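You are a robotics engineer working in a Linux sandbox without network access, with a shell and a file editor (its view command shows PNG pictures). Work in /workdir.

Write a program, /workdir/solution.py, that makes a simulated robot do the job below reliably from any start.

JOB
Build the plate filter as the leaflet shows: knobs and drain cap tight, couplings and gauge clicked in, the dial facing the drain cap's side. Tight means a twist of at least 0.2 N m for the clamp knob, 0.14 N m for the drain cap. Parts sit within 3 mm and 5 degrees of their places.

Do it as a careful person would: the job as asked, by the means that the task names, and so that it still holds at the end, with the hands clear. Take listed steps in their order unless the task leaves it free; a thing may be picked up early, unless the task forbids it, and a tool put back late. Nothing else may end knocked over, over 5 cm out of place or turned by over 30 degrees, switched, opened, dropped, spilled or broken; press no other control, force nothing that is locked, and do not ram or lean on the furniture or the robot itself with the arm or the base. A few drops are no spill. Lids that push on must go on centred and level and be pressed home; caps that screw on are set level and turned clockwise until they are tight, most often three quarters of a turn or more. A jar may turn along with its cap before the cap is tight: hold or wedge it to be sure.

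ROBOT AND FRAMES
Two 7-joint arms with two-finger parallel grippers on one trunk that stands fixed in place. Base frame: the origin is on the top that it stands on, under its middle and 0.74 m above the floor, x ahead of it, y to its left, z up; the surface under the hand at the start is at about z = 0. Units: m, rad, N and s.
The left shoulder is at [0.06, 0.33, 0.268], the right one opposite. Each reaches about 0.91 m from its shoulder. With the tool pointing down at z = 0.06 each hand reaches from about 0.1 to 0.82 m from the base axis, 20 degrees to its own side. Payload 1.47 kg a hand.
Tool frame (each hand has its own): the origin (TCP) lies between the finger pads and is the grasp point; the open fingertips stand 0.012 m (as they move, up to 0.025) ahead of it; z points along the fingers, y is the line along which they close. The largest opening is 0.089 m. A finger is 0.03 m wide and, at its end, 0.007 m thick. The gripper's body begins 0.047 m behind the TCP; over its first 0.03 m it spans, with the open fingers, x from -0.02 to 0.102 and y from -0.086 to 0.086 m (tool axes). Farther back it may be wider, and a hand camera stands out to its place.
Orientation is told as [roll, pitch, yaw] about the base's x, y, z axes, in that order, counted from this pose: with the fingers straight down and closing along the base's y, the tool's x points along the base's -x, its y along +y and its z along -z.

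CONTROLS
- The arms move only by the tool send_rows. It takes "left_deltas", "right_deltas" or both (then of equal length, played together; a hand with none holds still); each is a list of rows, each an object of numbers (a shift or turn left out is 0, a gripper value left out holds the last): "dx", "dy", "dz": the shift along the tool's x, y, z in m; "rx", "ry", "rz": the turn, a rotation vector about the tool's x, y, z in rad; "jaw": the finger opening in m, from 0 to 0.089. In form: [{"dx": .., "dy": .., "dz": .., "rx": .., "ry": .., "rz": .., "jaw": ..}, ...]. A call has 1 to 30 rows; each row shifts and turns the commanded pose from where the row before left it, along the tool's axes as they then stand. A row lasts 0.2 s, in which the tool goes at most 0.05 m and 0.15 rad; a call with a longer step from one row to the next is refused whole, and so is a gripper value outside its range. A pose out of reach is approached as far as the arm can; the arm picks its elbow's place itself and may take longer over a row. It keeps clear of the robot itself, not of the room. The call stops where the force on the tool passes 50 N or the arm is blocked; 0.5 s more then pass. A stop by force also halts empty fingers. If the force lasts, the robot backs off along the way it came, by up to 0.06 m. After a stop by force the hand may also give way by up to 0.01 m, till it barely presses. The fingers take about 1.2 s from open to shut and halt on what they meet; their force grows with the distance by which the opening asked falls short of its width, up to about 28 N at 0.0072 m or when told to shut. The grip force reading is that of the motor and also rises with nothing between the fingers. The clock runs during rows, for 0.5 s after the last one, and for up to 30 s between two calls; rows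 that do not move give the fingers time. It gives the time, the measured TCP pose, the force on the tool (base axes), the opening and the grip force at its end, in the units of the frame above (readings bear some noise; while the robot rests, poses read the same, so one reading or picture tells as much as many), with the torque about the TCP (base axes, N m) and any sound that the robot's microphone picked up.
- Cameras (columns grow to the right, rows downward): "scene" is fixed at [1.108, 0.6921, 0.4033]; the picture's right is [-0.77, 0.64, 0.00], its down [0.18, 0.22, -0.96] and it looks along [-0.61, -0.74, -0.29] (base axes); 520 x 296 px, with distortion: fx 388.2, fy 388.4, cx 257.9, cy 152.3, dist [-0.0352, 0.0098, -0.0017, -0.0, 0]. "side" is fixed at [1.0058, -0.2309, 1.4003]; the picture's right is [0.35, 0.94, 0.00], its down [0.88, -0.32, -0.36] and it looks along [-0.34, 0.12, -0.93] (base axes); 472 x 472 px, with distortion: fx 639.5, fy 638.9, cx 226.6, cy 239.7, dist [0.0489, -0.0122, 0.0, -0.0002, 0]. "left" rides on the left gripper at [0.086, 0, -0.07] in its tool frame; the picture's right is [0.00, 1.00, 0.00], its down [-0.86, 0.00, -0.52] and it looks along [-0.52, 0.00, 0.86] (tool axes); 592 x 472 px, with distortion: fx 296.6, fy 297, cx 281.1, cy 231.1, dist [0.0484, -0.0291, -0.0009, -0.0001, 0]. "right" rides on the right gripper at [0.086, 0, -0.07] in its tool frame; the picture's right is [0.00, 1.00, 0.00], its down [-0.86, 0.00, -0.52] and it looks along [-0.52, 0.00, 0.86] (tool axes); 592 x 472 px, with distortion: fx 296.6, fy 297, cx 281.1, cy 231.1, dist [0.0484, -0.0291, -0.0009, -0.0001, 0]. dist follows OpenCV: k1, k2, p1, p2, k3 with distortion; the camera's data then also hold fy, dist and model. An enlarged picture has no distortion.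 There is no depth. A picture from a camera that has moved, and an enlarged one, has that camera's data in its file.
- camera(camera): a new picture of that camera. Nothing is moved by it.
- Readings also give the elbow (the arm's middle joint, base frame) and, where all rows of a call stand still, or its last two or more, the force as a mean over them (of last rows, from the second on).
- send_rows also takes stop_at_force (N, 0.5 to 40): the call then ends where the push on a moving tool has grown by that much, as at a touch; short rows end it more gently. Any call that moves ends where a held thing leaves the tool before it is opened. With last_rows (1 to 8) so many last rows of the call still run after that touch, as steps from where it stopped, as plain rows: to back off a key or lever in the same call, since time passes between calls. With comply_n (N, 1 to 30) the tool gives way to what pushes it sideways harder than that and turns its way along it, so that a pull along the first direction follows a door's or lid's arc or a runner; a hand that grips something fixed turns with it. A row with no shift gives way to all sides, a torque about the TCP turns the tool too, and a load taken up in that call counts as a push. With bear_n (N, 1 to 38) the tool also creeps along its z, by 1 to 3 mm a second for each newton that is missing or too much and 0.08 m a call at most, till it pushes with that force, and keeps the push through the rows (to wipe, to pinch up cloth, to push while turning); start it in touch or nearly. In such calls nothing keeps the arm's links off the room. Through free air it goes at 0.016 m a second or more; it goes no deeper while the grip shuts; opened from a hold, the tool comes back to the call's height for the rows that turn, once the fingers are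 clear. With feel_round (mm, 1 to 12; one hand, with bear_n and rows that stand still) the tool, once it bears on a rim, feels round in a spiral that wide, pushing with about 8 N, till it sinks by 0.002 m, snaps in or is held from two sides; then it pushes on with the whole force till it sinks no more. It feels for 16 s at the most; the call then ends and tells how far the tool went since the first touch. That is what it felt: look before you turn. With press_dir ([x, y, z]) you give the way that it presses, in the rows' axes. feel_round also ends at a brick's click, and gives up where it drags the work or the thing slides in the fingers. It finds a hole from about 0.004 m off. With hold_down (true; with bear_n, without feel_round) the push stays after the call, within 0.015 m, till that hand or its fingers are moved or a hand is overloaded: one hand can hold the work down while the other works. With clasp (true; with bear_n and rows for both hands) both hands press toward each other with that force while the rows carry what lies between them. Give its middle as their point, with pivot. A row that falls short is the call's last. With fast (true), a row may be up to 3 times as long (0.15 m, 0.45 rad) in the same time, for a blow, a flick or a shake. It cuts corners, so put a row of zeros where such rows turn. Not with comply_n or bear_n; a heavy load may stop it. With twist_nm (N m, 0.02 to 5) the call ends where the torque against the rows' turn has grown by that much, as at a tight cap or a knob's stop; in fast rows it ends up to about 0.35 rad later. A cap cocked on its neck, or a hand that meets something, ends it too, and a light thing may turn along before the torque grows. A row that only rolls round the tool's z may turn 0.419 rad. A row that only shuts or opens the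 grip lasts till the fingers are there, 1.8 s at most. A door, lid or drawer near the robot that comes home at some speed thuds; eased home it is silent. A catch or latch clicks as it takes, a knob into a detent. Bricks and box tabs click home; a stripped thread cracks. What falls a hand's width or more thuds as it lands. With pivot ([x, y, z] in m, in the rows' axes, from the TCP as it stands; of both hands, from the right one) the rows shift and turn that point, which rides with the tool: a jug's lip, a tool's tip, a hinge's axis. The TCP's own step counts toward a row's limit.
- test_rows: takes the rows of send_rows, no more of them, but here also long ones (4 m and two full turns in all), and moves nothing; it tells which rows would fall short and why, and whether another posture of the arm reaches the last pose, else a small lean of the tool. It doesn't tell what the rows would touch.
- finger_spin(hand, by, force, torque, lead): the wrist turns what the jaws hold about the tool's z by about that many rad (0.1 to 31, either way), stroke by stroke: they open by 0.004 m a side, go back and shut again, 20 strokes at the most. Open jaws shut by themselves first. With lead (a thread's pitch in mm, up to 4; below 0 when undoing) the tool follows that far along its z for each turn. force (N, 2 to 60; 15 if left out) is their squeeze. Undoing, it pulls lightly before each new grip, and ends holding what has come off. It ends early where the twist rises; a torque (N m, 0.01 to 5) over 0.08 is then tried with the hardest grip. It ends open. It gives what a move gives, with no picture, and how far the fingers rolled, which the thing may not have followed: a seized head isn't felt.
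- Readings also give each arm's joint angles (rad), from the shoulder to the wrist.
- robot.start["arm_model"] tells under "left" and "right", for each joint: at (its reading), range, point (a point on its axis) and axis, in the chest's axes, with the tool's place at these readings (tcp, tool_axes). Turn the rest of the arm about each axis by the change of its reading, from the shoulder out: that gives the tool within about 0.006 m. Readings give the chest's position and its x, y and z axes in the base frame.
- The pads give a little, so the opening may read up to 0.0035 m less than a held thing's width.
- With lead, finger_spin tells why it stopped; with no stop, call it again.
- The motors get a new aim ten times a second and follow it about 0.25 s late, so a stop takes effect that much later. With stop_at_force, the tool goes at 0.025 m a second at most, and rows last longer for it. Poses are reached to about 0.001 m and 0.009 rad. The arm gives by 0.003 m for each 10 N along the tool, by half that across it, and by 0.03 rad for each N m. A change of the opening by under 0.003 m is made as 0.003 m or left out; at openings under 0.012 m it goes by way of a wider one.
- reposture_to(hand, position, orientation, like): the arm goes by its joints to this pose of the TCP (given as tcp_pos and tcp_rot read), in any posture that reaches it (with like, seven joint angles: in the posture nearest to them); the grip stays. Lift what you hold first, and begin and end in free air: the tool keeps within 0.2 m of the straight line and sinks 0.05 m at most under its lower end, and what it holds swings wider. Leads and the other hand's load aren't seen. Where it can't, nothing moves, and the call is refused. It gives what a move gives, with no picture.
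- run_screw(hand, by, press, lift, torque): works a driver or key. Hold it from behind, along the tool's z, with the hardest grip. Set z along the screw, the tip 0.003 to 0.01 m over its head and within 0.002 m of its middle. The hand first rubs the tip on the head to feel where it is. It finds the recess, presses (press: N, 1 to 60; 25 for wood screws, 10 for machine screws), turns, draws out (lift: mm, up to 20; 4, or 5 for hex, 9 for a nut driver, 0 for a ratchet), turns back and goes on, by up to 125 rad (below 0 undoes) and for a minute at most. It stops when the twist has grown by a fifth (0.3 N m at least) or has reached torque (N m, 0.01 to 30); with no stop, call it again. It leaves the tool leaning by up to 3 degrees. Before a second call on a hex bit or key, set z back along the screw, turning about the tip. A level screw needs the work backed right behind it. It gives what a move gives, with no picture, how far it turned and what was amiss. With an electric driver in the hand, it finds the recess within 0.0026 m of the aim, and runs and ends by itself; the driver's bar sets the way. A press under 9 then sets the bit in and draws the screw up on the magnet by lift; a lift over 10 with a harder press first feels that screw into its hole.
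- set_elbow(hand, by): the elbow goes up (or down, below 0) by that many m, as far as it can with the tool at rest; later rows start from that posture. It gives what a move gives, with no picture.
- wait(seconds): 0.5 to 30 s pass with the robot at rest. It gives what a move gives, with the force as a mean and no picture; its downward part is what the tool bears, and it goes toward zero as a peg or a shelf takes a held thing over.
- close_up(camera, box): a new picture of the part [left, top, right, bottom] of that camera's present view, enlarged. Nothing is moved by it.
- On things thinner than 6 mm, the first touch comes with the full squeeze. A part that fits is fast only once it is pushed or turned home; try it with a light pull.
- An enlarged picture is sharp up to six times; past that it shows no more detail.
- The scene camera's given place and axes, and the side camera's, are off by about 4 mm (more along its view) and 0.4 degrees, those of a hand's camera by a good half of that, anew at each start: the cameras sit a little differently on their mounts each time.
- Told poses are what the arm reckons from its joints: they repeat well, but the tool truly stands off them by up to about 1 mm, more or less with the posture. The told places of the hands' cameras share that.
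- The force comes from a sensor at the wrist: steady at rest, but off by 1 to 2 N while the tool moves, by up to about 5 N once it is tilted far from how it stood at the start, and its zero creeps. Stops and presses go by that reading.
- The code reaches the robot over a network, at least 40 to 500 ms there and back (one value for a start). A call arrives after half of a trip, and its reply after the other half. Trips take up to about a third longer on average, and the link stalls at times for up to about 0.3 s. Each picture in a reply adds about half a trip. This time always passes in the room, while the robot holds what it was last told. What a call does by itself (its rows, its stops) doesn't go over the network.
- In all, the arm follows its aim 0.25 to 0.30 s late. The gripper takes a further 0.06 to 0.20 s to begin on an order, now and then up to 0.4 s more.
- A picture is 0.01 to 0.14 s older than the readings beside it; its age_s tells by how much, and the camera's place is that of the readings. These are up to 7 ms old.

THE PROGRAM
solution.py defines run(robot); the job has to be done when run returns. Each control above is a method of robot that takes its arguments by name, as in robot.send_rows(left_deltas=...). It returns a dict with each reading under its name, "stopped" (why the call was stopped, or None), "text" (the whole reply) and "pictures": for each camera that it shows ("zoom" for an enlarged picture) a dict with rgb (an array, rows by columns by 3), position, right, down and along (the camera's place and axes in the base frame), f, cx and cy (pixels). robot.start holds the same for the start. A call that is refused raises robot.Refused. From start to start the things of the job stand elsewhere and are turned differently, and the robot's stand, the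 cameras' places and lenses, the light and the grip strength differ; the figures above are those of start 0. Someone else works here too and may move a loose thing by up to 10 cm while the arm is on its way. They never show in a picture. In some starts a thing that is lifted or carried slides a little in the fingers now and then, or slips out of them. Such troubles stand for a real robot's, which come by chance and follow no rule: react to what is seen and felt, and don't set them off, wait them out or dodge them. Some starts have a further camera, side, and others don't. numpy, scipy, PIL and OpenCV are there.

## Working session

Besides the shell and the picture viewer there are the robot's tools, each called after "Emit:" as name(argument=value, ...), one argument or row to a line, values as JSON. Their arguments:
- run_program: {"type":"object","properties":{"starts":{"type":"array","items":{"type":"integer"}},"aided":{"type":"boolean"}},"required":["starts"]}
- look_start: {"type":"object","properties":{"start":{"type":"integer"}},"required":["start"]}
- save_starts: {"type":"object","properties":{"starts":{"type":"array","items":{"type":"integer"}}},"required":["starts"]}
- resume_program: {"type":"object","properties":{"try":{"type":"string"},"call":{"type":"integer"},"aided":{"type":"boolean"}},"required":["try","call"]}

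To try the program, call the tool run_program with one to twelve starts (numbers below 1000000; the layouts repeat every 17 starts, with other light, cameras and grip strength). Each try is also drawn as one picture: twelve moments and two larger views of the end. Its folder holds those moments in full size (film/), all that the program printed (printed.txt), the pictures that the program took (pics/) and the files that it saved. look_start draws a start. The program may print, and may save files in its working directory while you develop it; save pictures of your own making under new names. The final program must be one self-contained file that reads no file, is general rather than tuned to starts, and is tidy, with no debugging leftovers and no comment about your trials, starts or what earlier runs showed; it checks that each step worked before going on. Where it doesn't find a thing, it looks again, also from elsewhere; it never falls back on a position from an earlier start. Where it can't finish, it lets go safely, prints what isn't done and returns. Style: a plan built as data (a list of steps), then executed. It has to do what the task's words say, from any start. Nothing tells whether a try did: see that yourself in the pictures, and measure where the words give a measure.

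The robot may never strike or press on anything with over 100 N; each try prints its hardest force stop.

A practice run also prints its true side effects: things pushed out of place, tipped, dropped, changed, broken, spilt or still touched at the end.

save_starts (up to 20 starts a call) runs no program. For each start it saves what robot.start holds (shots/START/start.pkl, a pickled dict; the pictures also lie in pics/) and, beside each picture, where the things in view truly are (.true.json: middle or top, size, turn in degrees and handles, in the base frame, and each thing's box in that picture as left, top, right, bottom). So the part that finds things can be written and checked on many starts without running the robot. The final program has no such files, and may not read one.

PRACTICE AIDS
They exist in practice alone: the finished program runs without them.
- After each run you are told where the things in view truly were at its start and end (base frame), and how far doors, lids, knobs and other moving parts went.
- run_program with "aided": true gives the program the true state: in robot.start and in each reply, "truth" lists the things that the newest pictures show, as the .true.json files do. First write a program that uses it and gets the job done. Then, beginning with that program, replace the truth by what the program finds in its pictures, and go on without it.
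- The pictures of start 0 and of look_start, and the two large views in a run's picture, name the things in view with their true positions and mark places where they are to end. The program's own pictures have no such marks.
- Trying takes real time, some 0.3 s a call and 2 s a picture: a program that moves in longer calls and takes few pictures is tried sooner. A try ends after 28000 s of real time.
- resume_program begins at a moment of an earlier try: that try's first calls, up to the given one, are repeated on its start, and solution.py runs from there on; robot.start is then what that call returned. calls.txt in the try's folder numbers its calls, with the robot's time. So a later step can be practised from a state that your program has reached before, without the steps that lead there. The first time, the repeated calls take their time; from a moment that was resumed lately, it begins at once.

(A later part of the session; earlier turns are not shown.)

```bash
cd /workdir; cat src/g_*.py src/h_*.py
```

```text
# ---------------------------------------------------------------- the bench: what is where, and getting about

CLEARANCE = 12 * MM
STANDING = np.array([1.5 * MM, 1.5 * MM, 0.4 * MM, 0.001, 0.001, 0.02])
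SURE = 0.5


def overhead(yaw, lean=0.35):
    """The tool's axes with its camera toward a heading; the default lean makes the camera look straight down."""
    return tool_axes(yaw, lean * np.cross(-Z, heading(yaw)))


def eye_of(tool):
    return apply(tool, CAMERA)


class Bench:
    def __init__(self, robot):
        self.arms = [Arm(robot, "left"), Arm(robot, "right")]
        self.base = self.mat = self.leaflet = None
        self.loose, self.built, self.mistakes, self.lost = [], [], [], []

    def things(self, without=None):
        parts = [(p.kind.shape, p.pose) for p in self.loose + self.built if p is not without]
        return [(BASE, self.base), *parts]

    def clutter(self, without=None):
        boards = [self.leaflet] if self.leaflet is not None else [self.mat @ at(-140, y) for y in (-200, 200)]
        room = [(ROOM, self.mat), (MAT_SHAPE, self.mat)] + [(LEAFLET, board @ LEAFLET_LEAN) for board in boards]
        return Clutter(room + self.things(without))

    def set_base(self, pose):
        """Take note of where the base stands now; what is built on it goes along."""
        level = frame(axes_from(Z, pose[:3, 1]), (*pose[:2, 3], self.mat[2, 3]))
        for part in self.built:
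            part.pose = level @ inverse(self.base) @ part.pose
        self.base = level

    def built_at(self, kind, seat):
        """The part that has been put in a seat, if any."""
        place, within = apply(self.base, seat[:3, 3]), (0.01 if kind.family in ("plate", "pad") else 0.02)
        return next((p for p in self.built if p.kind is kind and np.linalg.norm(p.pose[:3, 3] - place) < within), None)

    # ---- moving

    def park(self, arm):
        if not arm.parked():
            self.travel(arm, arm.parking, OPEN)
        if abs(arm.joints[2]) > 0.3:
            arm.reposture(arm.parking)

    def go(self, arm, goal, jaw=None):
        """Up, across and down to a pose, with the other arm out of the way."""
        for each in self.arms:
            if each is not arm or abs(arm.joints[2]) > 1.0 and not arm.load and apart(arm.pose, goal)[0] > 0.14:
                self.park(each)
        self.travel(arm, goal, jaw)

    def travel(self, arm, goal, jaw):
        clutter, opening = self.clutter(), max(arm.opening, jaw or 0)
        for height in np.arange(0.06, 0.42, 0.02):
            a, b = (raised(pose, max(height - pose[2, 3], 0)) for pose in (arm.aim, goal))
            if all(clutter.gaps(arm, pose, opening, arm.load)[0] > CLEARANCE for pose in [a, *arm.between(a, b, 0.015, 0.15)]):
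                break
        if jaw is not None and jaw > arm.opening and apart(a, arm.aim)[0] > 0.01:
            arm.move(a)
        if apart(arm.aim, goal)[0] > 0.06 or apart(arm.aim, goal)[1] > 0.4:
            if not arm.can_follow([a, b, goal]):
                arm.move(raised(a, max(0.3 - a[2, 3], 0)))
                a = b = raised(b, max(0.25 - b[2, 3], 0))
                arm.reposture(b)
        if arm.move(a, b, goal, jaw=jaw, pause=1, roaming=True) and not arm.is_at(goal):
            arm.move(goal)
        if not arm.is_at(goal):
            arm.shunned.append(goal)
            raise Trouble(f"the {arm.side} hand did not get to where it was sent")

    # ---- looking

    def viewpoints(self, arm, point, distance, near, without=None):
        """Clear poses from which an arm's camera sees a point, those most like another pose first."""
        clutter, hiding, yaw = self.clutter(), self.clutter(without), yaw_and_lean(near[:3, :3])[0]
        poses = [looking_at(point, overhead(yaw + spin, lean), distance + farther)
                 for spin in spread(12) for lean in (0.35, 0, -0.3) for farther in (0, 0.06)]
        costs = [arm.strain(pose) + 0.3 * abs(arm.roll_at(pose) - arm.roll_at(near)) + 0.4 * apart(pose, near)[1]
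                 + 5 * (np.linalg.norm(eye_of(pose) - point) - distance) for pose in poses]
        for k in np.argsort(costs):
            if np.isfinite(costs[k]) and clutter.gaps(arm, poses[k], OPEN, arm.load)[0] > CLEARANCE + 3 * MM:
                if hiding.in_sight(point, eye_of(poses[k])):
                    yield poses[k]

    def look_from(self, arm, pose, point, radius, without=None, jaw=OPEN):
        self.go(arm, pose, jaw)
        view = arm.look(point, radius)
        view.in_the_way = self.things(without)
        return view

    def look_twice(self, arm, point, radius, near, without=None, distance=0.17, jaw=OPEN):
        """Pictures of a place from two sides; the hand ends up turned much like a given pose."""
        poses = self.viewpoints(arm, point, distance, near, without)
        last = next(poses, None)
        if last is None:
            raise Trouble("no view of the place")
        aside = itertools.islice((p for p in poses if angle_between(eye_of(p) - point, eye_of(last) - point) > 0.45), 4)
        first = sorted(aside, key=lambda pose: abs(arm.roll_at(pose) - arm.roll))[:1]
        return [self.look_from(arm, pose, point, radius, without, jaw) for pose in (*first, last)]

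    def nearest_arm(self, point):
        return min(self.arms, key=lambda arm: flat_distance(arm.shoulder, point))

    # ---- finding the base and the parts

    def locate_base(self):
        arm, other = self.arms
        for each in self.arms:
            each.move(raised(each.aim, max(0.33 - each.aim[2, 3], 0)), jaw=OPEN)
        other.move(other.parking)
        height, width = arm.lens["rgb"].shape[:2]
        for x, y, yaw in ((0.53, 0.03, 0), (0.5, 0.03, -0.8), (0.45, -0.12, -0.4), (0.55, 0.2, 0), (0.4, 0.1, 0.5)):
            arm.move(looking_at(np.array([x, y, 0]), overhead(yaw), 0.41))
            views = [arm.picture([0.15 * width, 0, 0.85 * width, 0.7 * height]), *arm.panorama()]
            base, score = find_base(views)
            if score > SURE:
                self.base = self.mat = frame(axes_from(Z, base[:3, 1]), (*base[:2, 3], MAT_THICKNESS * MM))
                return
        raise Trouble("the base is not to be seen")

    def recover_base(self, arm):
        """Find the base afresh, from farther off. Gives how it has moved."""
        before, middle = self.base, apply(self.base, (0.03, 0, 0.04))
        views = self.look_twice(arm, middle, 0.17, arm.pose, distance=0.28, jaw=None)
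        for view in views:
            view.in_the_way = arm.carried(view.tool)
        fits = []
        for guess in (pose for pose in (before, find_base(views)[0]) if pose is not None):
            for view in views:
                view.in_the_way = arm.carried(view.tool) + [(p.kind.shape, guess @ inverse(before) @ p.pose) for p in self.built]
            fits.append(fit(BASE, guess, views, STANDING * (4, 4, 1, 1, 1, 3)))
        base, score = max(fits, key=lambda f: f[1])
        if score < SURE - 0.1:
            raise Trouble("the base is not to be seen")
        self.set_base(base)
        return self.base @ inverse(before)

    def calibrate(self, arm):
        """Learn how a hand's camera sits on its mount, from pictures of the base taken all round."""
        middle = apply(self.base, (0.02, 0, 0.04))
        ahead = np.arctan2(*(middle - arm.shoulder)[1::-1])
        views = []
        for spin, leans in sorted(((-2.3, (0.6, 0.35)), (-1.2, (0, 0.35)), (0, (0.65, 0.35)), (1.2, (0, 0.35)), (2.3, (0.2, 0.35))),
                                  key=lambda look: -look[0] * np.sign(arm.roll or 1)):
            poses = [looking_at(middle, overhead(ahead + spin, lean), 0.28) for lean in leans]
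            views += [self.look_from(arm, pose, middle, 0.115, jaw=OPEN) for pose in poses if arm.strain(pose) < 1.5][:1]
        for view in views:
            view.in_the_way = []
        base, _ = fit(BASE, self.base, views, STANDING * (3, 3, 1, 1, 1, 2), COARSE[:2])
        base, score = fit(BASE, base, views, STANDING, COARSE, calibrate=True)
        if len(views) < 3 or score < SURE:
            raise Trouble(f"the {arm.side} camera gives no clear picture of the base")
        arm.mount_error, arm.gains = inverse(views[0].told) @ views[0].camera, mat_gains(views, self.mat)
        self.set_base(base)
        self.mat = self.base

    def scan(self, arm, height=0.36, offset=0.0):
        """Pictures of an arm's side of the bench, taken from straight above."""
        places = [apply(self.mat, (0.03 + offset, y + offset, 0)) for y in np.linspace(-0.37, 0.41, 7)]
        views = []
        for place in sorted((p for p in places if self.nearest_arm(p) is arm), key=lambda p: arm.sign * p[1]):
            poses = [looking_at(place, overhead(yaw), height) for yaw in (-np.pi / 2, np.pi / 2)]
            pose = min(poses, key=lambda p: arm.strain(p) + 0.3 * abs(arm.roll_at(p) - arm.roll))
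            self.go(arm, raised(pose, max(0.05 - self.clutter().gaps(arm, pose, OPEN)[0] - 0.02, 0) * 3), OPEN)
            views += arm.panorama()
        return views

    def survey(self):
        self.locate_base()
        views = []
        for arm in self.arms:
            self.calibrate(arm)
            views += self.scan(arm)
        self.leaflet = find_leaflet(views, self.mat)
        self.take_stock(views)
        if self.missing():
            self.take_stock([view for arm in self.arms[::-1] for view in self.scan(arm, 0.3, 0.04)])

    def missing(self):
        return [kind for kind in KINDS.values() if sum(p.kind is kind for p in self.loose + self.built) < kind.count]

    def take_stock(self, views):
        """Look in these pictures for the parts whose places aren't known."""
        for view in views:
            view.in_the_way = [(BASE, self.base)] + [(p.kind.shape, p.pose) for p in self.built]
        for part in find_parts(views, self.missing(), self.base, self.leaflet, self.loose + self.built):
            doubted = any(p.kind is part.kind and flat_distance(p.middle, part.middle) < 0.01 and part.score < p.score + 0.1
                          for p in self.mistakes)
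            if part.kind in self.missing() and not doubted:
                self.loose.append(part)

    def search_round(self, place):
        """Look for what is missing about the place where it was last known to be."""
        arm, place = self.nearest_arm(place), np.array([*place[:2], self.mat[2, 3]])
        views, eyes = [], []
        for pose in self.viewpoints(arm, place + Z * 0.05, 0.27, arm.pose):
            if all(np.linalg.norm(eye_of(pose) - eye) > 0.13 for eye in eyes):
                self.go(arm, pose, OPEN)
                views += arm.panorama()
                eyes.append(eye_of(pose))
            if len(eyes) == 3:
                break
        self.take_stock(views)

    def stock_of(self, kind):
        """The loose parts of a kind, after a search for any that are lost."""
        while self.lost:
            self.search_round(self.lost.pop())
        for height, offset in ((0.33, 0.0), (0.27, -0.04)):
            if not any(p.kind is kind for p in self.loose):
                self.take_stock([view for arm in self.arms for view in self.scan(arm, height, offset)])
        parts = [p for p in self.loose if p.kind is kind]
        if not parts:
            raise Hopeless(f"no {kind.name} is to be seen")
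        return parts

    def examine(self, arm, part, near, jaw):
        """Measure a loose part from close by. Gives False, and forgets it, if it isn't there."""
        kind = part.kind
        views = self.look_twice(arm, part.middle, kind.shape.reach + 0.02, near, part, jaw=jaw)
        level = apply(part.pose, kind.shape.skin)[:, 2].min()
        guesses = (part.pose, recognise(kind, part.middle, views, level, 0.014).pose)
        seen = max((measure(kind, guess, views) for guess in guesses), key=lambda p: p.score)
        if seen.score < SURE:
            self.loose.remove(part)
            self.mistakes.append(part)
            self.lost.append(part.middle)
            return False
        part.pose, part.score = levelled(seen.pose), seen.score
        return True


# ---------------------------------------------------------------- choosing how a part gets to its place

LET_GO_ABOVE = {"pad": 2.6 * MM, "coupling": 6 * MM, "gauge": 4 * MM}      # the fingers needn't fit lower than this


@dataclass(eq=False)
class Route:
    """One hand takes a part up and puts it down: in its seat, or else on the mat."""
    part: Part
    pick: Hold
    put: Hold
    seat: np.ndarray
    final: bool
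    cost: float


def pick_hold(clutter, arm, grip, kind, pose):
    return best_hold(clutter, arm, grip, pose, spins_of(kind, pose), (WIDE, NARROW))


def picks(clutter, arms, kind, pose, grips):
    holds = (pick_hold(clutter, arm, g, kind, pose) for arm in arms for g in grips)
    return sorted(filter(None, holds), key=lambda hold: hold.cost + hold.grip.cost)


def seat_hold(clutter, arm, grip, kind, seat, picked_at):
    """The hold that puts a part in its seat: a knob with room left to turn it, the gauge facing the right way."""
    def bias(spin):
        if kind.family == "knob":
            return 0.5 * abs(arm.roll_at(spun(seat, spin) @ grip.tool) + 2.0)
        return 2 * (kind.family == "gauge") * angle_between(heading(spin), heading(picked_at))
    spins = spread(24) if kind.family in ("knob", "gauge") else SPINS[kind.family]
    return best_hold(clutter, arm, grip, raised(seat, LET_GO_ABOVE.get(kind.family, 0)), picked_at + spins, (NARROW,), bias)


def direct_route(bench, part, seat, arms):
    kind, clutter, best = part.kind, bench.clutter(part), None
    for pick in picks(clutter, arms, kind, squared_up(kind, part.pose), GRIPS[kind.family]):
        cost = pick.cost + pick.grip.cost
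        if best and cost > best.cost - 0.3:
            break
        put = seat_hold(clutter, pick.arm, pick.grip, kind, seat, pick.spin)
        if put and (not best or cost + put.cost < best.cost):
            best = Route(part, pick, put, seat, True, cost + put.cost)
    return best


def free_spots(bench, clutter, kind):
    """Places on the mat with room for a part, well apart; first those that both arms reach with ease."""
    grid = itertools.product(range(MAT[0] + 35, MAT[1] - 34, 12), range(MAT[2] + 35, MAT[3] - 34, 12), [0])
    grid = apply(bench.mat, np.array(list(grid)) * MM)
    grid = grid[clutter.distance(grid + Z * 4 * MM) > 3 * MM]
    standing = clutter.cloud[clutter.cloud[:, 2] > bench.mat[2, 3] + 2 * MM]
    room = KDTree(standing[:, :2]).query(grid[:, :2])[0] - kind.shape.reach
    stretch = np.max([np.linalg.norm(grid - arm.shoulder, axis=1) for arm in bench.arms], axis=0)
    spots = []
    for k in np.argsort(stretch - 4 * np.minimum(room, 0.03)):
        if room[k] > 5 * MM and all(flat_distance(grid[k], spot) > 0.045 for spot in spots):
            spots.append(grid[k])
    return spots


def lying_at(kind, R, spot):
    pose = resting(kind, R, spot, spot[2] + 0.5 * MM)
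    return squared_up(kind, shifted(pose, (spot - apply(pose, kind.shape.middle)) * (1, 1, 0)))


def best_few(holds, count):
    """The first few holds of each arm, with the hand leant in as many ways as there are."""
    chosen = {}
    for hold in holds:
        chosen.setdefault(hold.arm, {}).setdefault(tuple(hold.grip.tool[:3, 0].round(2)), hold)
    return [hold for ways in chosen.values() for hold in list(ways.values())[:count]]


def detour(bench, part, seat, arms):
    """A route to a spot on the mat from which the part can go on to its seat, or else lies nearer to upright."""
    kind, clutter = part.kind, bench.clutter(part)
    firsts = best_few(picks(clutter, arms, kind, squared_up(kind, part.pose), GRIPS[kind.family] + SPARE_GRIPS.get(kind.family, [])), 4)
    lasts = (seat_hold(clutter, arm, g, kind, seat, np.pi * (kind.family == "gauge")) for arm in bench.arms for g in GRIPS[kind.family])
    lasts = best_few(sorted(filter(None, lasts), key=lambda hold: hold.cost + hold.grip.cost), 2)
    routes = []
    for spot in free_spots(bench, clutter, kind)[:14] if firsts else ():
        for R in rests(kind):
            pose = lying_at(kind, R, spot)
            if tilt_of(pose) > tilt_of(part.pose) + 0.6 and kind.family not in ("coupling", "gauge"):
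                continue
            onward = ((last, pick_hold(clutter, last.arm, last.grip, kind, pose)) for last in lasts)
            righted = 20 if tilt_of(pose) < tilt_of(part.pose) - 0.9 else np.inf
            rest = min((last.cost + last.grip.cost + pick.cost for last, pick in onward if pick), default=righted)
            for pick in firsts if rest < min((route.cost for route in routes), default=np.inf) else ():
                put = best_hold(clutter, pick.arm, pick.grip, pose, spins_of(kind, pose), (NARROW,))
                if put:
                    routes.append(Route(part, pick, put, pose, False, rest + pick.cost + pick.grip.cost + put.cost))
        if any(route.cost < 3 for route in routes):
            break
    return min(routes, key=lambda route: route.cost, default=None)


DETOUR_COST = 2.0


def best_route(bench, parts, seat, arms):
    """The easiest way for one of these parts toward a seat."""
    routes = [route for part in parts if (route := direct_route(bench, part, seat, arms))]
    if min((route.cost for route in routes), default=np.inf) > DETOUR_COST + 2:
        routes += [route for part in parts if (route := detour(bench, part, seat, arms))]
    if not routes:
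        raise Trouble(f"there is no clear way to take the {parts[0].kind.name} to its place")
    return min(routes, key=lambda route: route.cost + DETOUR_COST * (not route.final))
```

```bash
cd /workdir; cat src/i_*.py
```

```text
# ---------------------------------------------------------------- carrying a part to its seat

SQUEEZE = {"pad": 4 * MM}
SHORT = {"plate": 1.8 * MM, "head": 2 * MM, "pad": 4 * MM, "knob": 1.5 * MM, "cap": 2.5 * MM,
         "coupling": PLUG * MM - 5 * MM, "gauge": PLUG * MM - 5 * MM}     # a part that gets this near its seat is in it
IN_HAND = np.array([1.5 * MM, 0.7 * MM, 1.0 * MM, 0.01, 0.05, 0.03])
NUDGES = [0 * X] + [radius * heading(angle) for radius in (0.7 * MM, 1.3 * MM) for angle in np.radians([0, 180, 120, 300, 60, 240])]
TOUCH = 3.5


def reach_down(bench, arm, tool, opening, above=0.035):
    """Bring the open fingers down to a pose, feeling for anything in their way."""
    bench.go(arm, raised(tool, above), opening)
    arm.settle(raised(tool, above))
    for _ in range(2):
        if arm.move(tool, shift=4 * MM, stop_at_force=TOUCH + 1) or arm.height_over(tool) < 1.5 * MM:
            return
    arm.shunned.append(tool)
    raise Astray("something is in the fingers' way")


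def withdraw(arm, opening, by=0.035):
    arm.load = None
    arm.set_jaw(opening)
    arm.move(raised(arm.aim, by), shift=12 * MM)


def take(bench, part, hold):
    arm, width = hold.arm, hold.grip.width
    reach_down(bench, arm, hold.tool, hold.opening)
    arm.set_jaw(width - SQUEEZE.get(part.kind.family, 7.5 * MM))
    if not -3 * MM < arm.opening - width < 3.5 * MM:
        arm.shunned.append(hold.tool)
        raise Trouble(f"the fingers missed the {part.kind.name}")
    held = inverse(arm.pose) @ squared_up(part.kind, part.pose)
    bench.loose.remove(part)
    arm.load = Part(part.kind, shifted(held, -Y * apply(held, part.kind.shape.middle)[1]))
    arm.move(raised(arm.aim, 0.03), shift=10 * MM)


def check_load(bench, arm):
    """Measure how the load sits in the fingers now: it may slide and pivot, and the gauge may roll on its rim."""
    kind, pose = arm.load.kind, arm.pose @ arm.load.pose
    view = arm.look(apply(pose, kind.shape.middle), kind.shape.reach + 0.008)
    view.in_the_way = bench.things()
    axes, rolls = axes_from(pose[:3, 2], arm.pose[:3, 1]), kind.family == "gauge"
    slack = IN_HAND * (1, 1, 1, 1 + 9 * rolls, 1, 1)
    best = fit(kind.shape, pose, [view], slack, COARSE[1 - rolls:], axes)
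    for shift, pivot in itertools.product((0, 4 * MM, -4 * MM), (0, 0.2, -0.2)) if best[1] < SURE + 0.08 else ():
        guess = arm.pose @ frame(turn(Y * pivot), X * shift) @ arm.load.pose
        trial = fit(kind.shape, guess, [view], 2 * slack, COARSE, axes)
        if trial[1] > best[1] + 0.07:
            best = trial
    if best[1] > SURE - 0.1:
        arm.load.pose = inverse(arm.pose) @ best[0]


def check_base(bench, arm, place):
    """Measure the base from here, or the head if the place is on it. Gives how that differs from what was known."""
    head = next((p for p in bench.built if p.kind.family == "head" and flat_distance(p.middle, place) < 0.02), None)
    shape, known = (head.kind.shape, head.pose) if head else (BASE, bench.base)
    view = arm.look(place, 0.07 if head else 0.1)
    view.in_the_way = bench.things(head)[1:] + arm.carried(arm.pose)
    seen, score = fit(shape, known, [view], STANDING, COARSE[1:])
    if score < SURE - 0.1:
        return bench.recover_base(arm)
    change = seen @ inverse(known)
    bench.set_base(change @ bench.base)
    return change


def lower(arm, tool, short):
    """Lower the load gently; where it catches, try again a hair to one side. Gives whether it got there."""
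    for nudge in NUDGES:
        goal = shifted(tool, nudge - Z * 0.5 * MM)
        if nudge.any():
            arm.move(raised(goal, arm.height_over(goal) + 1.2 * MM), shift=2 * MM)
        arm.move(goal, shift=3 * MM, stop_at_force=TOUCH)
        if arm.height_over(tool) < short:
            return True
    return False


def feel_in(arm, tool, short):
    """Lower the load onto the rim of its seat and feel round till it sinks in. Gives whether it did."""
    arm.move(tool, shift=3 * MM, stop_at_force=TOUCH)
    if arm.height_over(tool) > short - MM:
        arm.send([{"dz": 0.0}], bear_n=9, feel_round=3, press_dir=(-Z @ arm.pose[:3, :3]).tolist())
    return arm.height_over(tool) < short


def put_down(bench, route):
    """Line the load up over its seat by eye and lower it there. The fingers stay shut."""
    arm, kind = route.put.arm, route.part.kind
    seat = spun(route.seat, route.put.spin - route.pick.spin)
    on_rods = route.final and kind.family in ("plate", "head")
    above = bench.base[2, 3] + (ROD_TOP + 8) * MM - seat[2, 3] if on_rods else 0.022
    bench.go(arm, raised(spun(route.seat, route.put.spin) @ route.put.grip.tool, above))
    for _ in range(3):
        check_load(bench, arm)
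        if route.final:
            seat = check_base(bench, arm, seat[:3, 3]) @ seat
        tool = seat @ inverse(arm.load.pose)
        if apart(tool, route.put.tool)[1] > 0.1 and bench.clutter().gaps(arm, tool, route.put.opening)[0] < 0:
            raise Trouble(f"the {kind.name} has turned in the fingers")
        if apart(raised(tool, above), arm.pose)[0] > 0.01:
            bench.go(arm, raised(tool, above))
            continue
        arm.settle(raised(tool, above))
        way_in = feel_in if route.final and kind.family in ("cap", "coupling", "gauge") else lower
        if way_in(arm, tool, SHORT[kind.family] if route.final else 4 * MM):
            return
        arm.move(raised(arm.aim, above - arm.height_over(tool)), shift=8 * MM)
    raise Trouble(f"the {kind.name} would not go down into place")


def let_go(arm, parts, width):
    part = Part(arm.load.kind, arm.pose @ arm.load.pose)
    parts.append(part)
    withdraw(arm, width + NARROW)
    return part


def off_seat(kind, pose, seat):
    """How far a part is from its seat: across, in height and in tilt."""
    return flat_distance(pose[:3, 3], seat[:3, 3]), pose[2, 3] - seat[2, 3], tilt_of(pose)


def sight(bench, arm, part, twice=False):
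    """Measure a part on the filter."""
    point, radius, slack = part.middle, part.kind.shape.reach + 0.012, LOOSE * (0.3, 0.3, 0.3, 0.2, 0.2, 1)
    if twice:
        views = bench.look_twice(arm, point, radius, arm.pose, part)
    else:
        pose = next(bench.viewpoints(arm, point, 0.17, arm.pose, part), arm.pose)
        views = [bench.look_from(arm, pose, point, radius, part)]
    return measure(part.kind, part.pose, views, COARSE, slack), views


def is_seated(seen, seat):
    across, height, tilt = off_seat(seen.kind, seen.pose, seat)
    if seen.kind.family in ("coupling", "gauge"):
        return seen.score > SURE - 0.1 and across < 3 * MM and height < SHORT["gauge"] + 2 * MM and tilt < 0.3
    return seen.score > SURE - 0.1 and across < 2.2 * MM and abs(height) < 2.2 * MM and tilt < 0.05 + 0.07 * (seen.kind.family == "cap")


def confirm_seated(bench, arm, part, seat):
    """See that a part that was let go of lies in its seat. If not, it counts as loose again."""
    for twice in (False, True):
        seen, views = sight(bench, arm, part, twice)
        if is_seated(seen, seat):
            part.pose = seen.pose
            return
    bench.built.remove(part)
    seen = max(seen, recognise(part.kind, part.middle, views, seat[2, 3], 0.012), key=lambda p: p.score)
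    if seen.score > SURE:
        bench.loose.append(seen)
    else:
        bench.lost.append(part.middle)
    raise Trouble(f"the {part.kind.name} did not stay in its seat")


def choose_route(bench, kind, seat):
    """The way for a part of this kind, planned anew once the part has been seen from close by."""
    for _ in range(5):
        route = best_route(bench, bench.stock_of(kind), seat, bench.arms)
        arm, part = route.pick.arm, route.part
        if bench.examine(arm, part, route.pick.tool, max(route.pick.opening, 0.05)):
            try:
                return best_route(bench, [part], seat, [arm])
            except Trouble:
                continue
    raise Trouble(f"no {kind.name} could be reached")


def bring(bench, kind, seat):
    """Get a part into its seat, by way of the mat if need be. Gives the route, with the part still held."""
    for _ in range(4):
        route = choose_route(bench, kind, bench.base @ seat)
        take(bench, route.part, route.pick)
        put_down(bench, route)
        if route.final:
            return route
        let_go(route.put.arm, bench.loose, route.put.grip.width)
    raise Trouble(f"the {kind.name} won't lie so that it can be fitted")


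def fit_part(bench, kind, seat):
    """Lay a part in its seat and see that it stays there."""
    arm, part = bench.nearest_arm(apply(bench.base, seat[:3, 3])), bench.built_at(kind, seat)
    if part is None:
        put = bring(bench, kind, seat).put
        arm, part = put.arm, let_go(put.arm, bench.built, put.grip.width)
    confirm_seated(bench, arm, part, bench.base @ seat)


def seated(bench, kind, seat):
    """The part in a seat; if it has come out, it is fitted again."""
    if bench.built_at(kind, seat) is None:
        fit_part(bench, kind, seat)
    return bench.built_at(kind, seat)


def lay_aside(bench, arm):
    """Put the load down on a free spot of the mat, turned as it would rest there."""
    kind, clutter = arm.load.kind, bench.clutter()
    now = arm.pose @ arm.load.pose
    hold = Grip(inverse(arm.load.pose), arm.opening, 0)
    for spot in free_spots(bench, clutter, kind):
        for R in sorted(rests(kind), key=lambda R: np.linalg.norm(rotvec_of(R.T @ now[:3, :3]))):
            pose = lying_at(kind, R, spot)
            put = best_hold(clutter, arm, hold, pose, spins_of(kind, pose), (NARROW,))
            if put and put.cost < 2.5:
                bench.go(arm, raised(put.tool, 0.022))
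                arm.move(raised(put.tool, -2 * MM), shift=3 * MM, stop_at_force=TOUCH)
                let_go(arm, bench.loose, arm.opening)
                return
    raise Trouble(f"there is no room to put the {kind.name} down")


def clear_hands(bench, trouble):
    """After trouble: get the hands up and empty, and note where things may have gone astray."""
    for arm in (arm for arm in bench.arms if not arm.parked()):
        if arm.load and not isinstance(trouble, Slipped):
            try:
                lay_aside(bench, arm)
                continue
            except Slipped:
                pass
            except Trouble:
                arm.move(raised(arm.aim, -arm.aim[2, 3]), shift=5 * MM, stop_at_force=TOUCH)
        if arm.load or isinstance(trouble, Astray):
            bench.lost.append(arm.pose[:3, 3])
        withdraw(arm, max(arm.opening, arm.jaw + 7.5 * MM) + NARROW)
```

```bash
cd /workdir; cat src/j_*.py src/k_*.py; cat trace.py.txt
```

```text
# ---------------------------------------------------------------- screwing down and pressing home

PITCH = 1.25 * MM
KNOB_TWIST, CAP_TWIST = 0.36, 0.26      # N m, with a margin over what counts as tight
KNOB_GRIP = GRIPS["knob"][0]
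FLAT = np.pi / 3


def roll(arm, angle, step=0.349, **options):
    """Turn the hand about its own z. Gives False if the twist ended that early."""
    count = int(np.ceil(abs(angle) / step - 1e-6))
    aim = spun(arm.aim, angle)
    if count and not arm.send([{"rz": angle / count}] * count, **options):
        return False
    if apart(aim, arm.pose)[0] < 1.5 * MM:
        arm.aim = aim
    return True


def upright_on(seat, pose):
    """A pose on a seat's axis, with the height and the turn of another."""
    return frame(axes_from(Z, pose[:3, 1]), (*seat[:2, 3], pose[2, 3]))


def knob_tool(arm, knob, wanted_roll):
    """The pose that holds a knob across its flats with the wrist rolled no less than wanted, and least so."""
    tools = [spun(knob.pose, spin) @ KNOB_GRIP.tool for spin in SPINS["knob"]]
    return min(tools, key=lambda tool: (arm.roll_at(tool) - wanted_roll) % (2 * np.pi))


def turn_knob(bench, arm, knob, angle, limit, step):
    """Turn a knob clockwise by up to an angle, in one stroke. Gives whether it resisted with the twist given."""
    tool = knob_tool(arm, knob, max(-ROLL_LIMIT, min(-angle / 2 - FLAT / 2, arm.roll - FLAT)))
    if apart(tool, arm.pose)[0] < 4 * MM:
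        roll(arm, FLAT * np.round((arm.roll_at(tool) - arm.roll) / FLAT))
        arm.settle(tool)
    else:
        reach_down(bench, arm, tool, KNOB_GRIP.width + WIDE, 0.022)
    zero, before = arm.twist, arm.pose
    arm.set_jaw(KNOB_GRIP.width - 8 * MM)
    if abs(arm.opening - KNOB_GRIP.width) > 3.5 * MM:
        raise Trouble("the fingers missed the knob")
    free = roll(arm, min(angle, ROLL_LIMIT - arm.roll), step, twist_nm=max(limit - (arm.twist - zero), 0.05))
    resisted = not free or arm.twist - zero > 0.8 * limit
    turned = (yaw_and_lean(before[:3, :3])[0] - yaw_and_lean(arm.pose[:3, :3])[0] + 0.2) % (2 * np.pi) - 0.2
    knob.pose = raised(spun(knob.pose, -turned), -PITCH * turned / (2 * np.pi))
    arm.set_jaw(KNOB_GRIP.width + 10 * MM)
    return resisted


def measure_knob(bench, arm, knob, seat):
    """See how far down a knob is on its rod, and how it is turned."""
    withdraw(arm, KNOB_GRIP.width + WIDE, 0.03)
    for twice in (False, True):
        seen, _ = sight(bench, arm, knob, twice)
        across, _, tilt = off_seat(knob.kind, seen.pose, seat)
        if seen.score > SURE - 0.1 and across < 2.5 * MM and tilt < 0.15:
            knob.pose = upright_on(seat, seen.pose)
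            return
    bench.built.remove(knob)
    bench.lost.append(knob.middle)
    raise Trouble("the knob is not on its rod")


def start_knob(bench, kind, seat):
    """Set a knob on its rod and run it down till it is nearly on the head."""
    knob = bench.built_at(kind, seat)
    if knob is None:
        arm = bring(bench, kind, seat).put.arm
        roll(arm, FLAT * np.floor((ROLL_LIMIT - arm.roll) / FLAT), bear_n=3)
        knob = Part(kind, upright_on(bench.base @ seat, arm.pose @ arm.load.pose))
        knob.pose[2, 3] = (bench.base @ seat)[2, 3] - 0.8 * PITCH
        bench.built.append(knob)
        arm.load = None
        arm.set_jaw(KNOB_GRIP.width + 10 * MM)
    else:
        arm = bench.nearest_arm(knob.middle)
    goal = bench.base[2, 3] + (HEAD_SEAT + HEAD_THICKNESS + 0.9) * MM
    for _ in range(3):
        resisted = False
        while not resisted and knob.pose[2, 3] > goal + 0.15 * MM:
            angle = (knob.pose[2, 3] - goal) / PITCH * 2 * np.pi
            resisted = turn_knob(bench, arm, knob, min(angle, 5 * FLAT), 0.3, 0.349)
        measure_knob(bench, arm, knob, bench.base @ seat)
        if knob.pose[2, 3] < goal + 1.2 * MM:
            return
    raise Trouble("the knob does not run down its rod")


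def tighten_knobs(bench):
    """Tighten the two knobs by turns, so that the head stays level, till both resist."""
    knobs = [part for part in bench.built if part.kind.family == "knob"]
    arm = bench.nearest_arm(bench.base[:3, 3])
    firm = 0
    for knob in itertools.islice(itertools.cycle(knobs[::-1]), 36):
        firm = firm + 1 if turn_knob(bench, arm, knob, 2.1, KNOB_TWIST, 0.15) else 0
        if firm == 3:
            break
    else:
        raise Trouble("the knobs do not get tight")
    for knob in knobs:
        measure_knob(bench, arm, knob, knob.pose)
        if knob.pose[2, 3] > bench.base[2, 3] + (HEAD_SEAT + HEAD_THICKNESS + 2) * MM:
            raise Trouble("a knob is stuck above the head")


def cap_stroke(bench, cap):
    """The arm and the longest clear run of tool poses, a clockwise turn of the cap, that the stack leaves room for."""
    clutter, best = bench.clutter(cap), (None, [], np.inf)
    for arm, hold in itertools.product(bench.arms, CAP_TURNING_GRIPS):
        run = []
        for spin in np.arange(1.5, -1.51, -0.1):
            tool = frame(bench.base[:3, :3] @ turn(Z * spin), cap.pose[:3, 3]) @ hold.tool
            clear = arm.strain(tool) < 1.3 and clutter.gaps(arm, tool, hold.width + NARROW)[0] > 3 * MM
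            run = run + [tool] if clear and (not run or abs(arm.roll_at(tool) - arm.roll_at(run[-1])) < 1) else []
            cost = hold.cost + 8 / max(len(run), 0.1) + max(map(arm.strain, run[::4]), default=0)
            if len(run) > 3 and cost < best[2]:
                best = arm, run, cost
    if best[0] is None:
        raise Trouble("there is no room to turn the drain cap")
    return best[:2]


CAP_TURNING_GRIPS = [grip(25.7, h, lean=lean, camera=camera, cost=0.1 * abs(h - 6) + 0.01 * lean)
                     for lean, h in ((0, 7), (12, 7), (20, 7), (28, 7), (36, 7)) for camera in (0, 180)]


def tighten_cap(bench, kind, seat):
    """Turn the cap down stroke by stroke, with the hand leaning away from the stack, till it resists twice over."""
    cap, width = seated(bench, kind, seat), CAP_TURNING_GRIPS[0].width
    cap.pose = upright_on(bench.base @ seat, cap.pose)
    arm, run = cap_stroke(bench, cap)
    bench.go(arm, raised(run[0], 0.03), width + WIDE)
    change = check_base(bench, arm, cap.middle)
    run = [change @ tool for tool in run]
    reach_down(bench, arm, run[0], width + NARROW, 0.03)
    firm, turned = 0, 0.0
    while firm < 2:
        if turned > 10 * np.pi:
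            raise Trouble("the drain cap does not get tight")
        zero = arm.twist
        arm.set_jaw(width - 8 * MM)
        if abs(arm.opening - width) > 3 * MM:
            raise Trouble("the fingers missed the drain cap")
        free = arm.move(*(raised(tool, -MM) for tool in run[1:]), twist_nm=max(CAP_TWIST - (arm.twist - zero), 0.05))
        firm = 0 if free else firm + 1
        arm.set_jaw(width + NARROW)
        reached = min(range(len(run)), key=lambda k: apart(run[k], arm.pose)[1])
        turned += 0.1 * max(reached, 1)
        run = [raised(tool, -0.1 * reached * PITCH / (2 * np.pi)) for tool in run]
        if firm < 2:
            arm.move(*run[reached::-1])
    withdraw(arm, width + NARROW)
    confirm_seated(bench, arm, cap, bench.base @ seat)


PRESS_FORCE = 46
GIVE_DOWN, GIVE_ACROSS = 0.6 * MM, 0.15 * MM      # by which the arm yields for each newton
DIAL_GRIP = grip(18.2, 54)


def hold_from_above(bench, part, grip, spins):
    """The easiest hold of either arm on a part that stands in its seat."""
    pose, clutter = upright_on(part.pose, part.pose), bench.clutter(part)
    holds = [hold for arm in bench.arms if (hold := best_hold(clutter, arm, grip, pose, spins, (NARROW,)))]
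    if not holds:
        raise Trouble(f"there is no clear way down to the {part.kind.name}")
    return min(holds, key=lambda hold: hold.cost + 0.5 * hold.arm.parked())


def push_straight(arm, home):
    """Push down, harder step by step, till the tool is home, and ease off. Gives how far above home it got.

    The arm bends sideways under the load, which would jam the part: each step takes that back.
    """
    tip, level = Z * fingertip(0), np.array([1, 1, 0])
    start, zero, lead, sent = apply(arm.pose, tip), arm.force, 0 * X, 0 * X
    for _ in range(20):
        force = arm.force - zero
        if "snap" in arm.reply["text"] or force[2] > PRESS_FORCE - 2:
            break
        drift = (apply(arm.pose, tip) - start - force * GIVE_ACROSS) * level
        lead = lead - 0.4 * drift
        step = lead - drift - Z * GIVE_DOWN * min(5, PRESS_FORCE - force[2])
        arm.shift(step)
        sent = sent + step
    height = arm.height_over(home)
    arm.shift(Z * 2 * MM - sent)
    return height


def press_home(bench, kind, seat):
    """Press a plugged-in part down with the shut fingers, and see that it is all the way in."""
    part = seated(bench, kind, seat)
    hold = hold_from_above(bench, part, grip(0, kind.shape.top / MM), spread(12))
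    arm, home = hold.arm, raised(hold.tool, (bench.base @ seat)[2, 3] - part.pose[2, 3])
    bench.go(arm, raised(hold.tool, 0.015), 0.0)
    arm.set_jaw(0.0)
    arm.settle(raised(hold.tool, 0.015))
    arm.move(home, shift=3 * MM, stop_at_force=TOUCH)
    depth = push_straight(arm, home)
    arm.move(raised(home, 0.03), shift=8 * MM)
    part.pose = raised(part.pose, home[2, 3] - hold.tool[2, 3] + depth)
    confirm_seated(bench, arm, part, bench.base @ seat)
    if depth > 1.5 * MM:
        raise Trouble(f"the {kind.name} has not clicked in")


def dial_error(bench, gauge):
    """By how much the dial is turned, anticlockwise, from facing the drain's side."""
    x, y, _ = gauge.pose[:3, 0] @ bench.base[:3, :3]
    return np.arctan2(y, x)


def face_dial(bench, kind, seat):
    """Turn the gauge in its socket till its dial faces the drain's side."""
    for _ in range(4):
        gauge = seated(bench, kind, seat)
        error = dial_error(bench, gauge)
        if abs(error) < 0.04:
            return
        hold = hold_from_above(bench, gauge, DIAL_GRIP, spread(2))
        arm = hold.arm
        reach_down(bench, arm, hold.tool, DIAL_GRIP.width + WIDE)
        arm.set_jaw(DIAL_GRIP.width - 4 * MM)
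        before = arm.roll
        roll(arm, np.clip(error, -ROLL_LIMIT - arm.roll, ROLL_LIMIT - arm.roll), 0.1, twist_nm=0.25)
        gauge.pose = spun(gauge.pose, before - arm.roll)
        withdraw(arm, DIAL_GRIP.width + WIDE)
        confirm_seated(bench, arm, gauge, bench.base @ seat)
    raise Trouble("the dial won't face the drain cap's side")


# ---------------------------------------------------------------- the plan

HEAD_SEAT = PEDESTAL_TOP + 5 * LAYER
ATTEMPTS = 6


def seat_at(x, y, z):
    return frame(p=np.array([x, y, z]) * MM)


@dataclass
class Step:
    outcome: str
    action: callable
    part: str = None
    seat: np.ndarray = None

    def do(self, bench):
        self.action(bench, *((KINDS[self.part], self.seat) if self.part else ()))


def make_plan():
    """The leaflet's steps. Seats are told from the base: x toward the drain, y along the rods."""
    plan = [Step("bench surveyed", Bench.survey)]
    layers = (("feed", "coarse"), ("drain", "coarse"), ("feed", "fine"), ("drain", "fine"), ("feed", "fine"))
    for k, (plate, pad) in enumerate(layers):
        height = PEDESTAL_TOP + k * LAYER
        plan += [Step(f"layer {k + 1}: {plate} plate on the rods", fit_part, f"{plate} plate", seat_at(0, 0, height)),
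                 Step(f"layer {k + 1}: {pad} pad in its plate", fit_part, f"{pad} pad", seat_at(0, 0, height + PLATE_FLOOR))]
    red, blue = (seat_at(PORT_X, side * PORT_SPAN, PORT_TOP - PLUG) for side in (-1, 1))
    gauge = seat_at(0, 0, HEAD_SEAT + HEAD_TOP - PLUG)
    return plan + [
        Step("head on the stack", fit_part, "head", seat_at(0, 0, HEAD_SEAT)),
        Step("first knob on its rod", start_knob, "knob", seat_at(0, -ROD_SPAN, ROD_TOP - 2.5)),
        Step("second knob on its rod", start_knob, "knob", seat_at(0, ROD_SPAN, ROD_TOP - 2.5)),
        Step("knobs tight", tighten_knobs),
        Step("drain cap on the drain", fit_part, "drain cap", seat_at(PORT_X, 0, BASE_TOP + 3)),
        Step("drain cap tight", tighten_cap, "drain cap", seat_at(PORT_X, 0, BASE_TOP + 1.5)),
        Step("red coupling in its port", fit_part, "red coupling", red),
        Step("red coupling clicked in", press_home, "red coupling", red),
        Step("blue coupling in its port", fit_part, "blue coupling", blue),
        Step("blue coupling clicked in", press_home, "blue coupling", blue),
        Step("gauge in the head", fit_part, "gauge", gauge),
        Step("dial toward the drain cap's side", face_dial, "gauge", gauge),
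        Step("gauge clicked in", press_home, "gauge", gauge),
        Step("dial still toward the drain cap's side", face_dial, "gauge", gauge),
    ]


def trouble_with(action, *arguments):
    """Do something. Gives the trouble that it ran into, if any."""
    try:
        action(*arguments)
    except Trouble as trouble:
        return trouble
    return None


def execute(bench, step):
    """Do a step, trying again after trouble. Gives whether it is done."""
    for _ in range(ATTEMPTS):
        trouble = trouble_with(step.do, bench)
        if trouble is None:
            return True
        print(f"{step.outcome}: {trouble}")
        if further := trouble_with(clear_hands, bench, trouble):
            trouble_with(clear_hands, bench, further)
        if isinstance(trouble, Hopeless):
            break
    return False


def run(robot):
    bench, plan = Bench(robot), make_plan()
    done = list(itertools.takewhile(lambda step: execute(bench, step), plan))
    if bench.base is not None:
        for arm in bench.arms:
            trouble_with(bench.park, arm)
    left = [step.outcome for step in plan[len(done):]]
    print("Not done: " + "; ".join(left) if left else "The plate filter is built.")
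import sys,glob,time,pickle,os,functools,traceback,copy
np.set_printoptions(precision=4,suppress=True,linewidth=200)
_out=open('dbg.txt','w'); _T0=time.time()
class _S: calls=0; clock=0; depth=0; truth=[]; nfit=0; pics=0
def P(*a): print('%4d %5.0f %4.0f'%(_S.calls,_S.clock,time.time()-_T0),' '*_S.depth+' '.join(str(x) for x in a),file=_out,flush=True)
def fp(T):
    return '(%.1f %.1f %.1f|t%.1f y%.1f)'%(*(T[:3,3]*1000),np.degrees(tilt_of(T)),np.degrees(np.arctan2(T[1,1],T[0,1]))-90)
def ft(T):
    yaw,lean=yaw_and_lean(T[:3,:3]); return '(%.1f %.1f %.1f|y%.3f l%.3f,%.3f)'%(*(T[:3,3]*1000),yaw,*lean[:2])
def _extra(l): return [x[:330] for x in l['text'].split('\n') if x and not x.startswith(('left','right','chest','clock'))]
def show(a,tag=''):
    l=a.reply; h=a.side
    ex=[x[:330] for x in l['text'].split('\n') if x and not x.startswith(('left','right','chest','clock'))]
    ex=[x.split('; the commanded')[0].replace('the force on the tool changed by as much as was asked','FORCE') for x in ex]
    P(f"{tag} {h[0]}{ft(a.pose)} r{a.roll:.2f} q3 {a.joints[2]:.1f} e{a.elbow[2]:.2f} F{a.force} T{a.twist} w{a.opening*1000:.1f}",ex or '')
class Counted:
    def __init__(s,robot,calls=0): s.r=robot; s.start=robot.start; s.Refused=robot.Refused; _S.calls=calls
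    def __getattr__(s,n):
        f=getattr(s.r,n)
        def g(**k):
            _S.calls+=1
            r=f(**k); _S.clock=r.get('clock',_S.clock)
            if n=='set_elbow': P('ELBOW',k['hand'],r[k['hand']+'_elbow'],r[k['hand']+'_joint angles'],_extra(r))
            if n=='close_up': _S.pics+=1
            if n=='test_rows' and 'fall short' in r['text']: P('TEST',r['text'][:300])
            if n=='reposture_to' and abs(abs(k['position'][1])-0.47)>0.001: P('REPOSTURE')
            return r
        return g
def truth_of(robot,cam='scene'): return robot.camera(camera=cam).get('truth',[])
def near(T,p):
    t=min(T,key=lambda t:np.linalg.norm(np.array(t['centre'])-p)); return {k:v for k,v in t.items() if k not in('box','size')}
def _wrap(owner,name,after=None,before=None):
    f=getattr(owner,name) if owner else globals()[name]
    @functools.wraps(f)
    def g(*a,**k):
        if before: before(*a,**k)
        _S.depth+=1; t=time.process_time()
        try: r=f(*a,**k)
        finally: _S.depth-=1
        if after: after(r,time.process_time()-t,*a,**k)
        return r
    if owner: setattr(owner,name,g)
    else: globals()[name]=g
def _draw(v,shape,pose):
    im=v.rgb.copy(); m=EdgeMatch(shape,pose,v,0.001)
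    if m.count:
        px,_=v.project(apply(pose,m.points)); vote=m.pull(pose,0.0003)[2]
        for p,w in zip(px,vote): cv2.circle(im,tuple(int(round(x)) for x in p),1,(0,255,255) if w>0.4 else (255,0,255),-1)
    return im
os.makedirs('fits',exist_ok=True)
def _keep(tag,shape,pose,views,score):
    cv2.imwrite('fits/%04d_%s_%s.jpg'%(_S.calls,tag.replace(' ','_'),('%.2f'%score)[2:]),np.hstack([_draw(v,shape,pose) for v in views[:3]])[...,::-1])
def _fit(r,t,shape,pose,views,*a,**k):
    who=sys._getframe(2).f_code.co_name
    if who=='<genexpr>': who=sys._getframe(3).f_code.co_name
    if who in('check_load','check_base','calibrate','recover_base'):
        d=(apply(r[0],shape.middle)-apply(pose,shape.middle))*1000; rv=np.degrees(rotvec_of(r[0][:3,:3]@pose[:3,:3].T))
        P(who,'%.2f'%r[1],fp(r[0]),'d',d.round(1),'rot',rv.round(1)); _keep(who,shape,r[0],views,r[1])
_wrap(None,'fit',_fit)
def _measure(r,t,kind,guess,views,*a,**k):
    who=sys._getframe(2).f_code.co_name
    if who=='<genexpr>': who=sys._getframe(3).f_code.co_name
    if who in('examine','sight'):
        P(who,kind.name,'%.2f'%r.score,fp(r.pose),'d',((r.middle-apply(guess,kind.shape.middle))*1000).round(1),'nv',len(views)); _keep(who+kind.name,kind.shape,r.pose,views,r.score)
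_wrap(None,'measure',_measure)
def _send(r,t,a,rows,**k):
    if k or not r or VERBOSE or (len(rows)==1 and list(rows[0])==['jaw'] and rows[0]['jaw']<a.opening-0.001) or len(_extra(a.reply))>0 or sys._getframe(2).f_code.co_name=='shift': show(a,'send%d %s'%(len(rows),{x:(round(float(y),2) if np.isscalar(y) else '') for x,y in k.items()} or ''))
VERBOSE=False
_wrap(Arm,'send',_send)
def _route(r,t,*a):
    if r:
        h=lambda h:'%s%s c%.2f r%.1f o%.0f'%(h.arm.side[0],ft(h.tool),h.cost,h.arm.roll_at(h.tool),h.opening*1000)
        P('ROUTE' if r.final else 'DETOUR',r.part.kind.name,fp(r.part.pose),'pick',h(r.pick),'put',h(r.put),'g%.2f cpu%.1f'%(r.pick.grip.cost,t))
_wrap(None,'best_route',_route)
def _stock(r,t,b,views):
    P('stock cpu%.1f'%t,'MISSING',[k.name for k in b.missing()],'; '.join('%s %.2f %s'%(p.kind.name,p.score,fp(p.pose)) for p in b.loose))
    vs=[copy.copy(v) for v in views]
    for v in vs: v.maps=v.labels=v.tones=None; v.in_the_way=[]
    pickle.dump(([vars(v) for v in vs],b.base,b.leaflet),open('stock%04d.pkl'%_S.calls,'wb'))
_wrap(Bench,'take_stock',_stock)
_wrap(Bench,'calibrate',lambda r,t,b,a:P('mount',(a.mount_error[:3,3]*1000).round(1),np.degrees(rotvec_of(a.mount_error[:3,:3])).round(2),a.gains))
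_wrap(None,'find_leaflet',lambda r,t,*a:P('leaflet',r is not None and fp(r),'cpu%.1f'%t))
_wrap(None,'find_base',lambda r,t,*a:P('find_base',r[0] is not None and fp(r[0]),r[1]))
_wrap(None,'clear_hands',before=lambda b,tr:P('TROUBLE',repr(tr)))
def _isat(r,t,a,pose):
    if not r: P('MISSED',a.side,ft(pose),'by',np.array(apart(a.pose,pose)),ft(a.pose),a.joints,a.reply['text'][:200].replace('\n',' | '))
_wrap(Arm,'is_at',_isat)
def checkpoint(b,k):
    st=dict(calls=_S.calls,base=b.base,mat=b.mat,leaflet=b.leaflet,loose=[(p.kind.name,p.pose,p.score) for p in b.loose],built=[(p.kind.name,p.pose,p.score) for p in b.built],
            arms=[dict(mount_error=a.mount_error,gains=a.gains,jaw=a.jaw) for a in b.arms])
    pickle.dump(st,open('step%02d.pkl'%k,'wb'))
def restore(b,st):
    b.base,b.mat,b.leaflet=st['base'],st['mat'],st['leaflet']
    b.loose,b.built=([Part(KINDS[n],p,s) for n,p,s in st[key]] for key in('loose','built'))
    for a,d in zip(b.arms,st['arms']): vars(a).update(d)
def resumed(robot):
    d=pickle.load(open('/workdir/shots/0/start.pkl','rb'))
    robot.start.setdefault('arm_model',d['arm_model'])
    robot.start.setdefault('pictures',{})
    for h in('left','right'): robot.start['pictures'].setdefault(h,d['pictures'][h])
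def drive(robot,steps=None,state=None):
    st=state and pickle.load(open('/workdir/runs/'+state,'rb'))
    if st: resumed(robot)
    b=Bench(Counted(robot,st['calls'] if st else 0)); plan=make_plan()
    if st: restore(b,st)
    for k in steps if steps is not None else range(len(plan)):
        checkpoint(b,k); P('=== STEP',k,plan[k].outcome)
        try:
            if not execute(b,plan[k]): P('GAVE UP'); break
        except Exception: P(traceback.format_exc()); print('CRASH',k); break
    else: checkpoint(b,k+1); P('=== DONE'); print('DONE')
    if steps is None:
        for a in b.arms: trouble_with(b.park,a)
    return b
```

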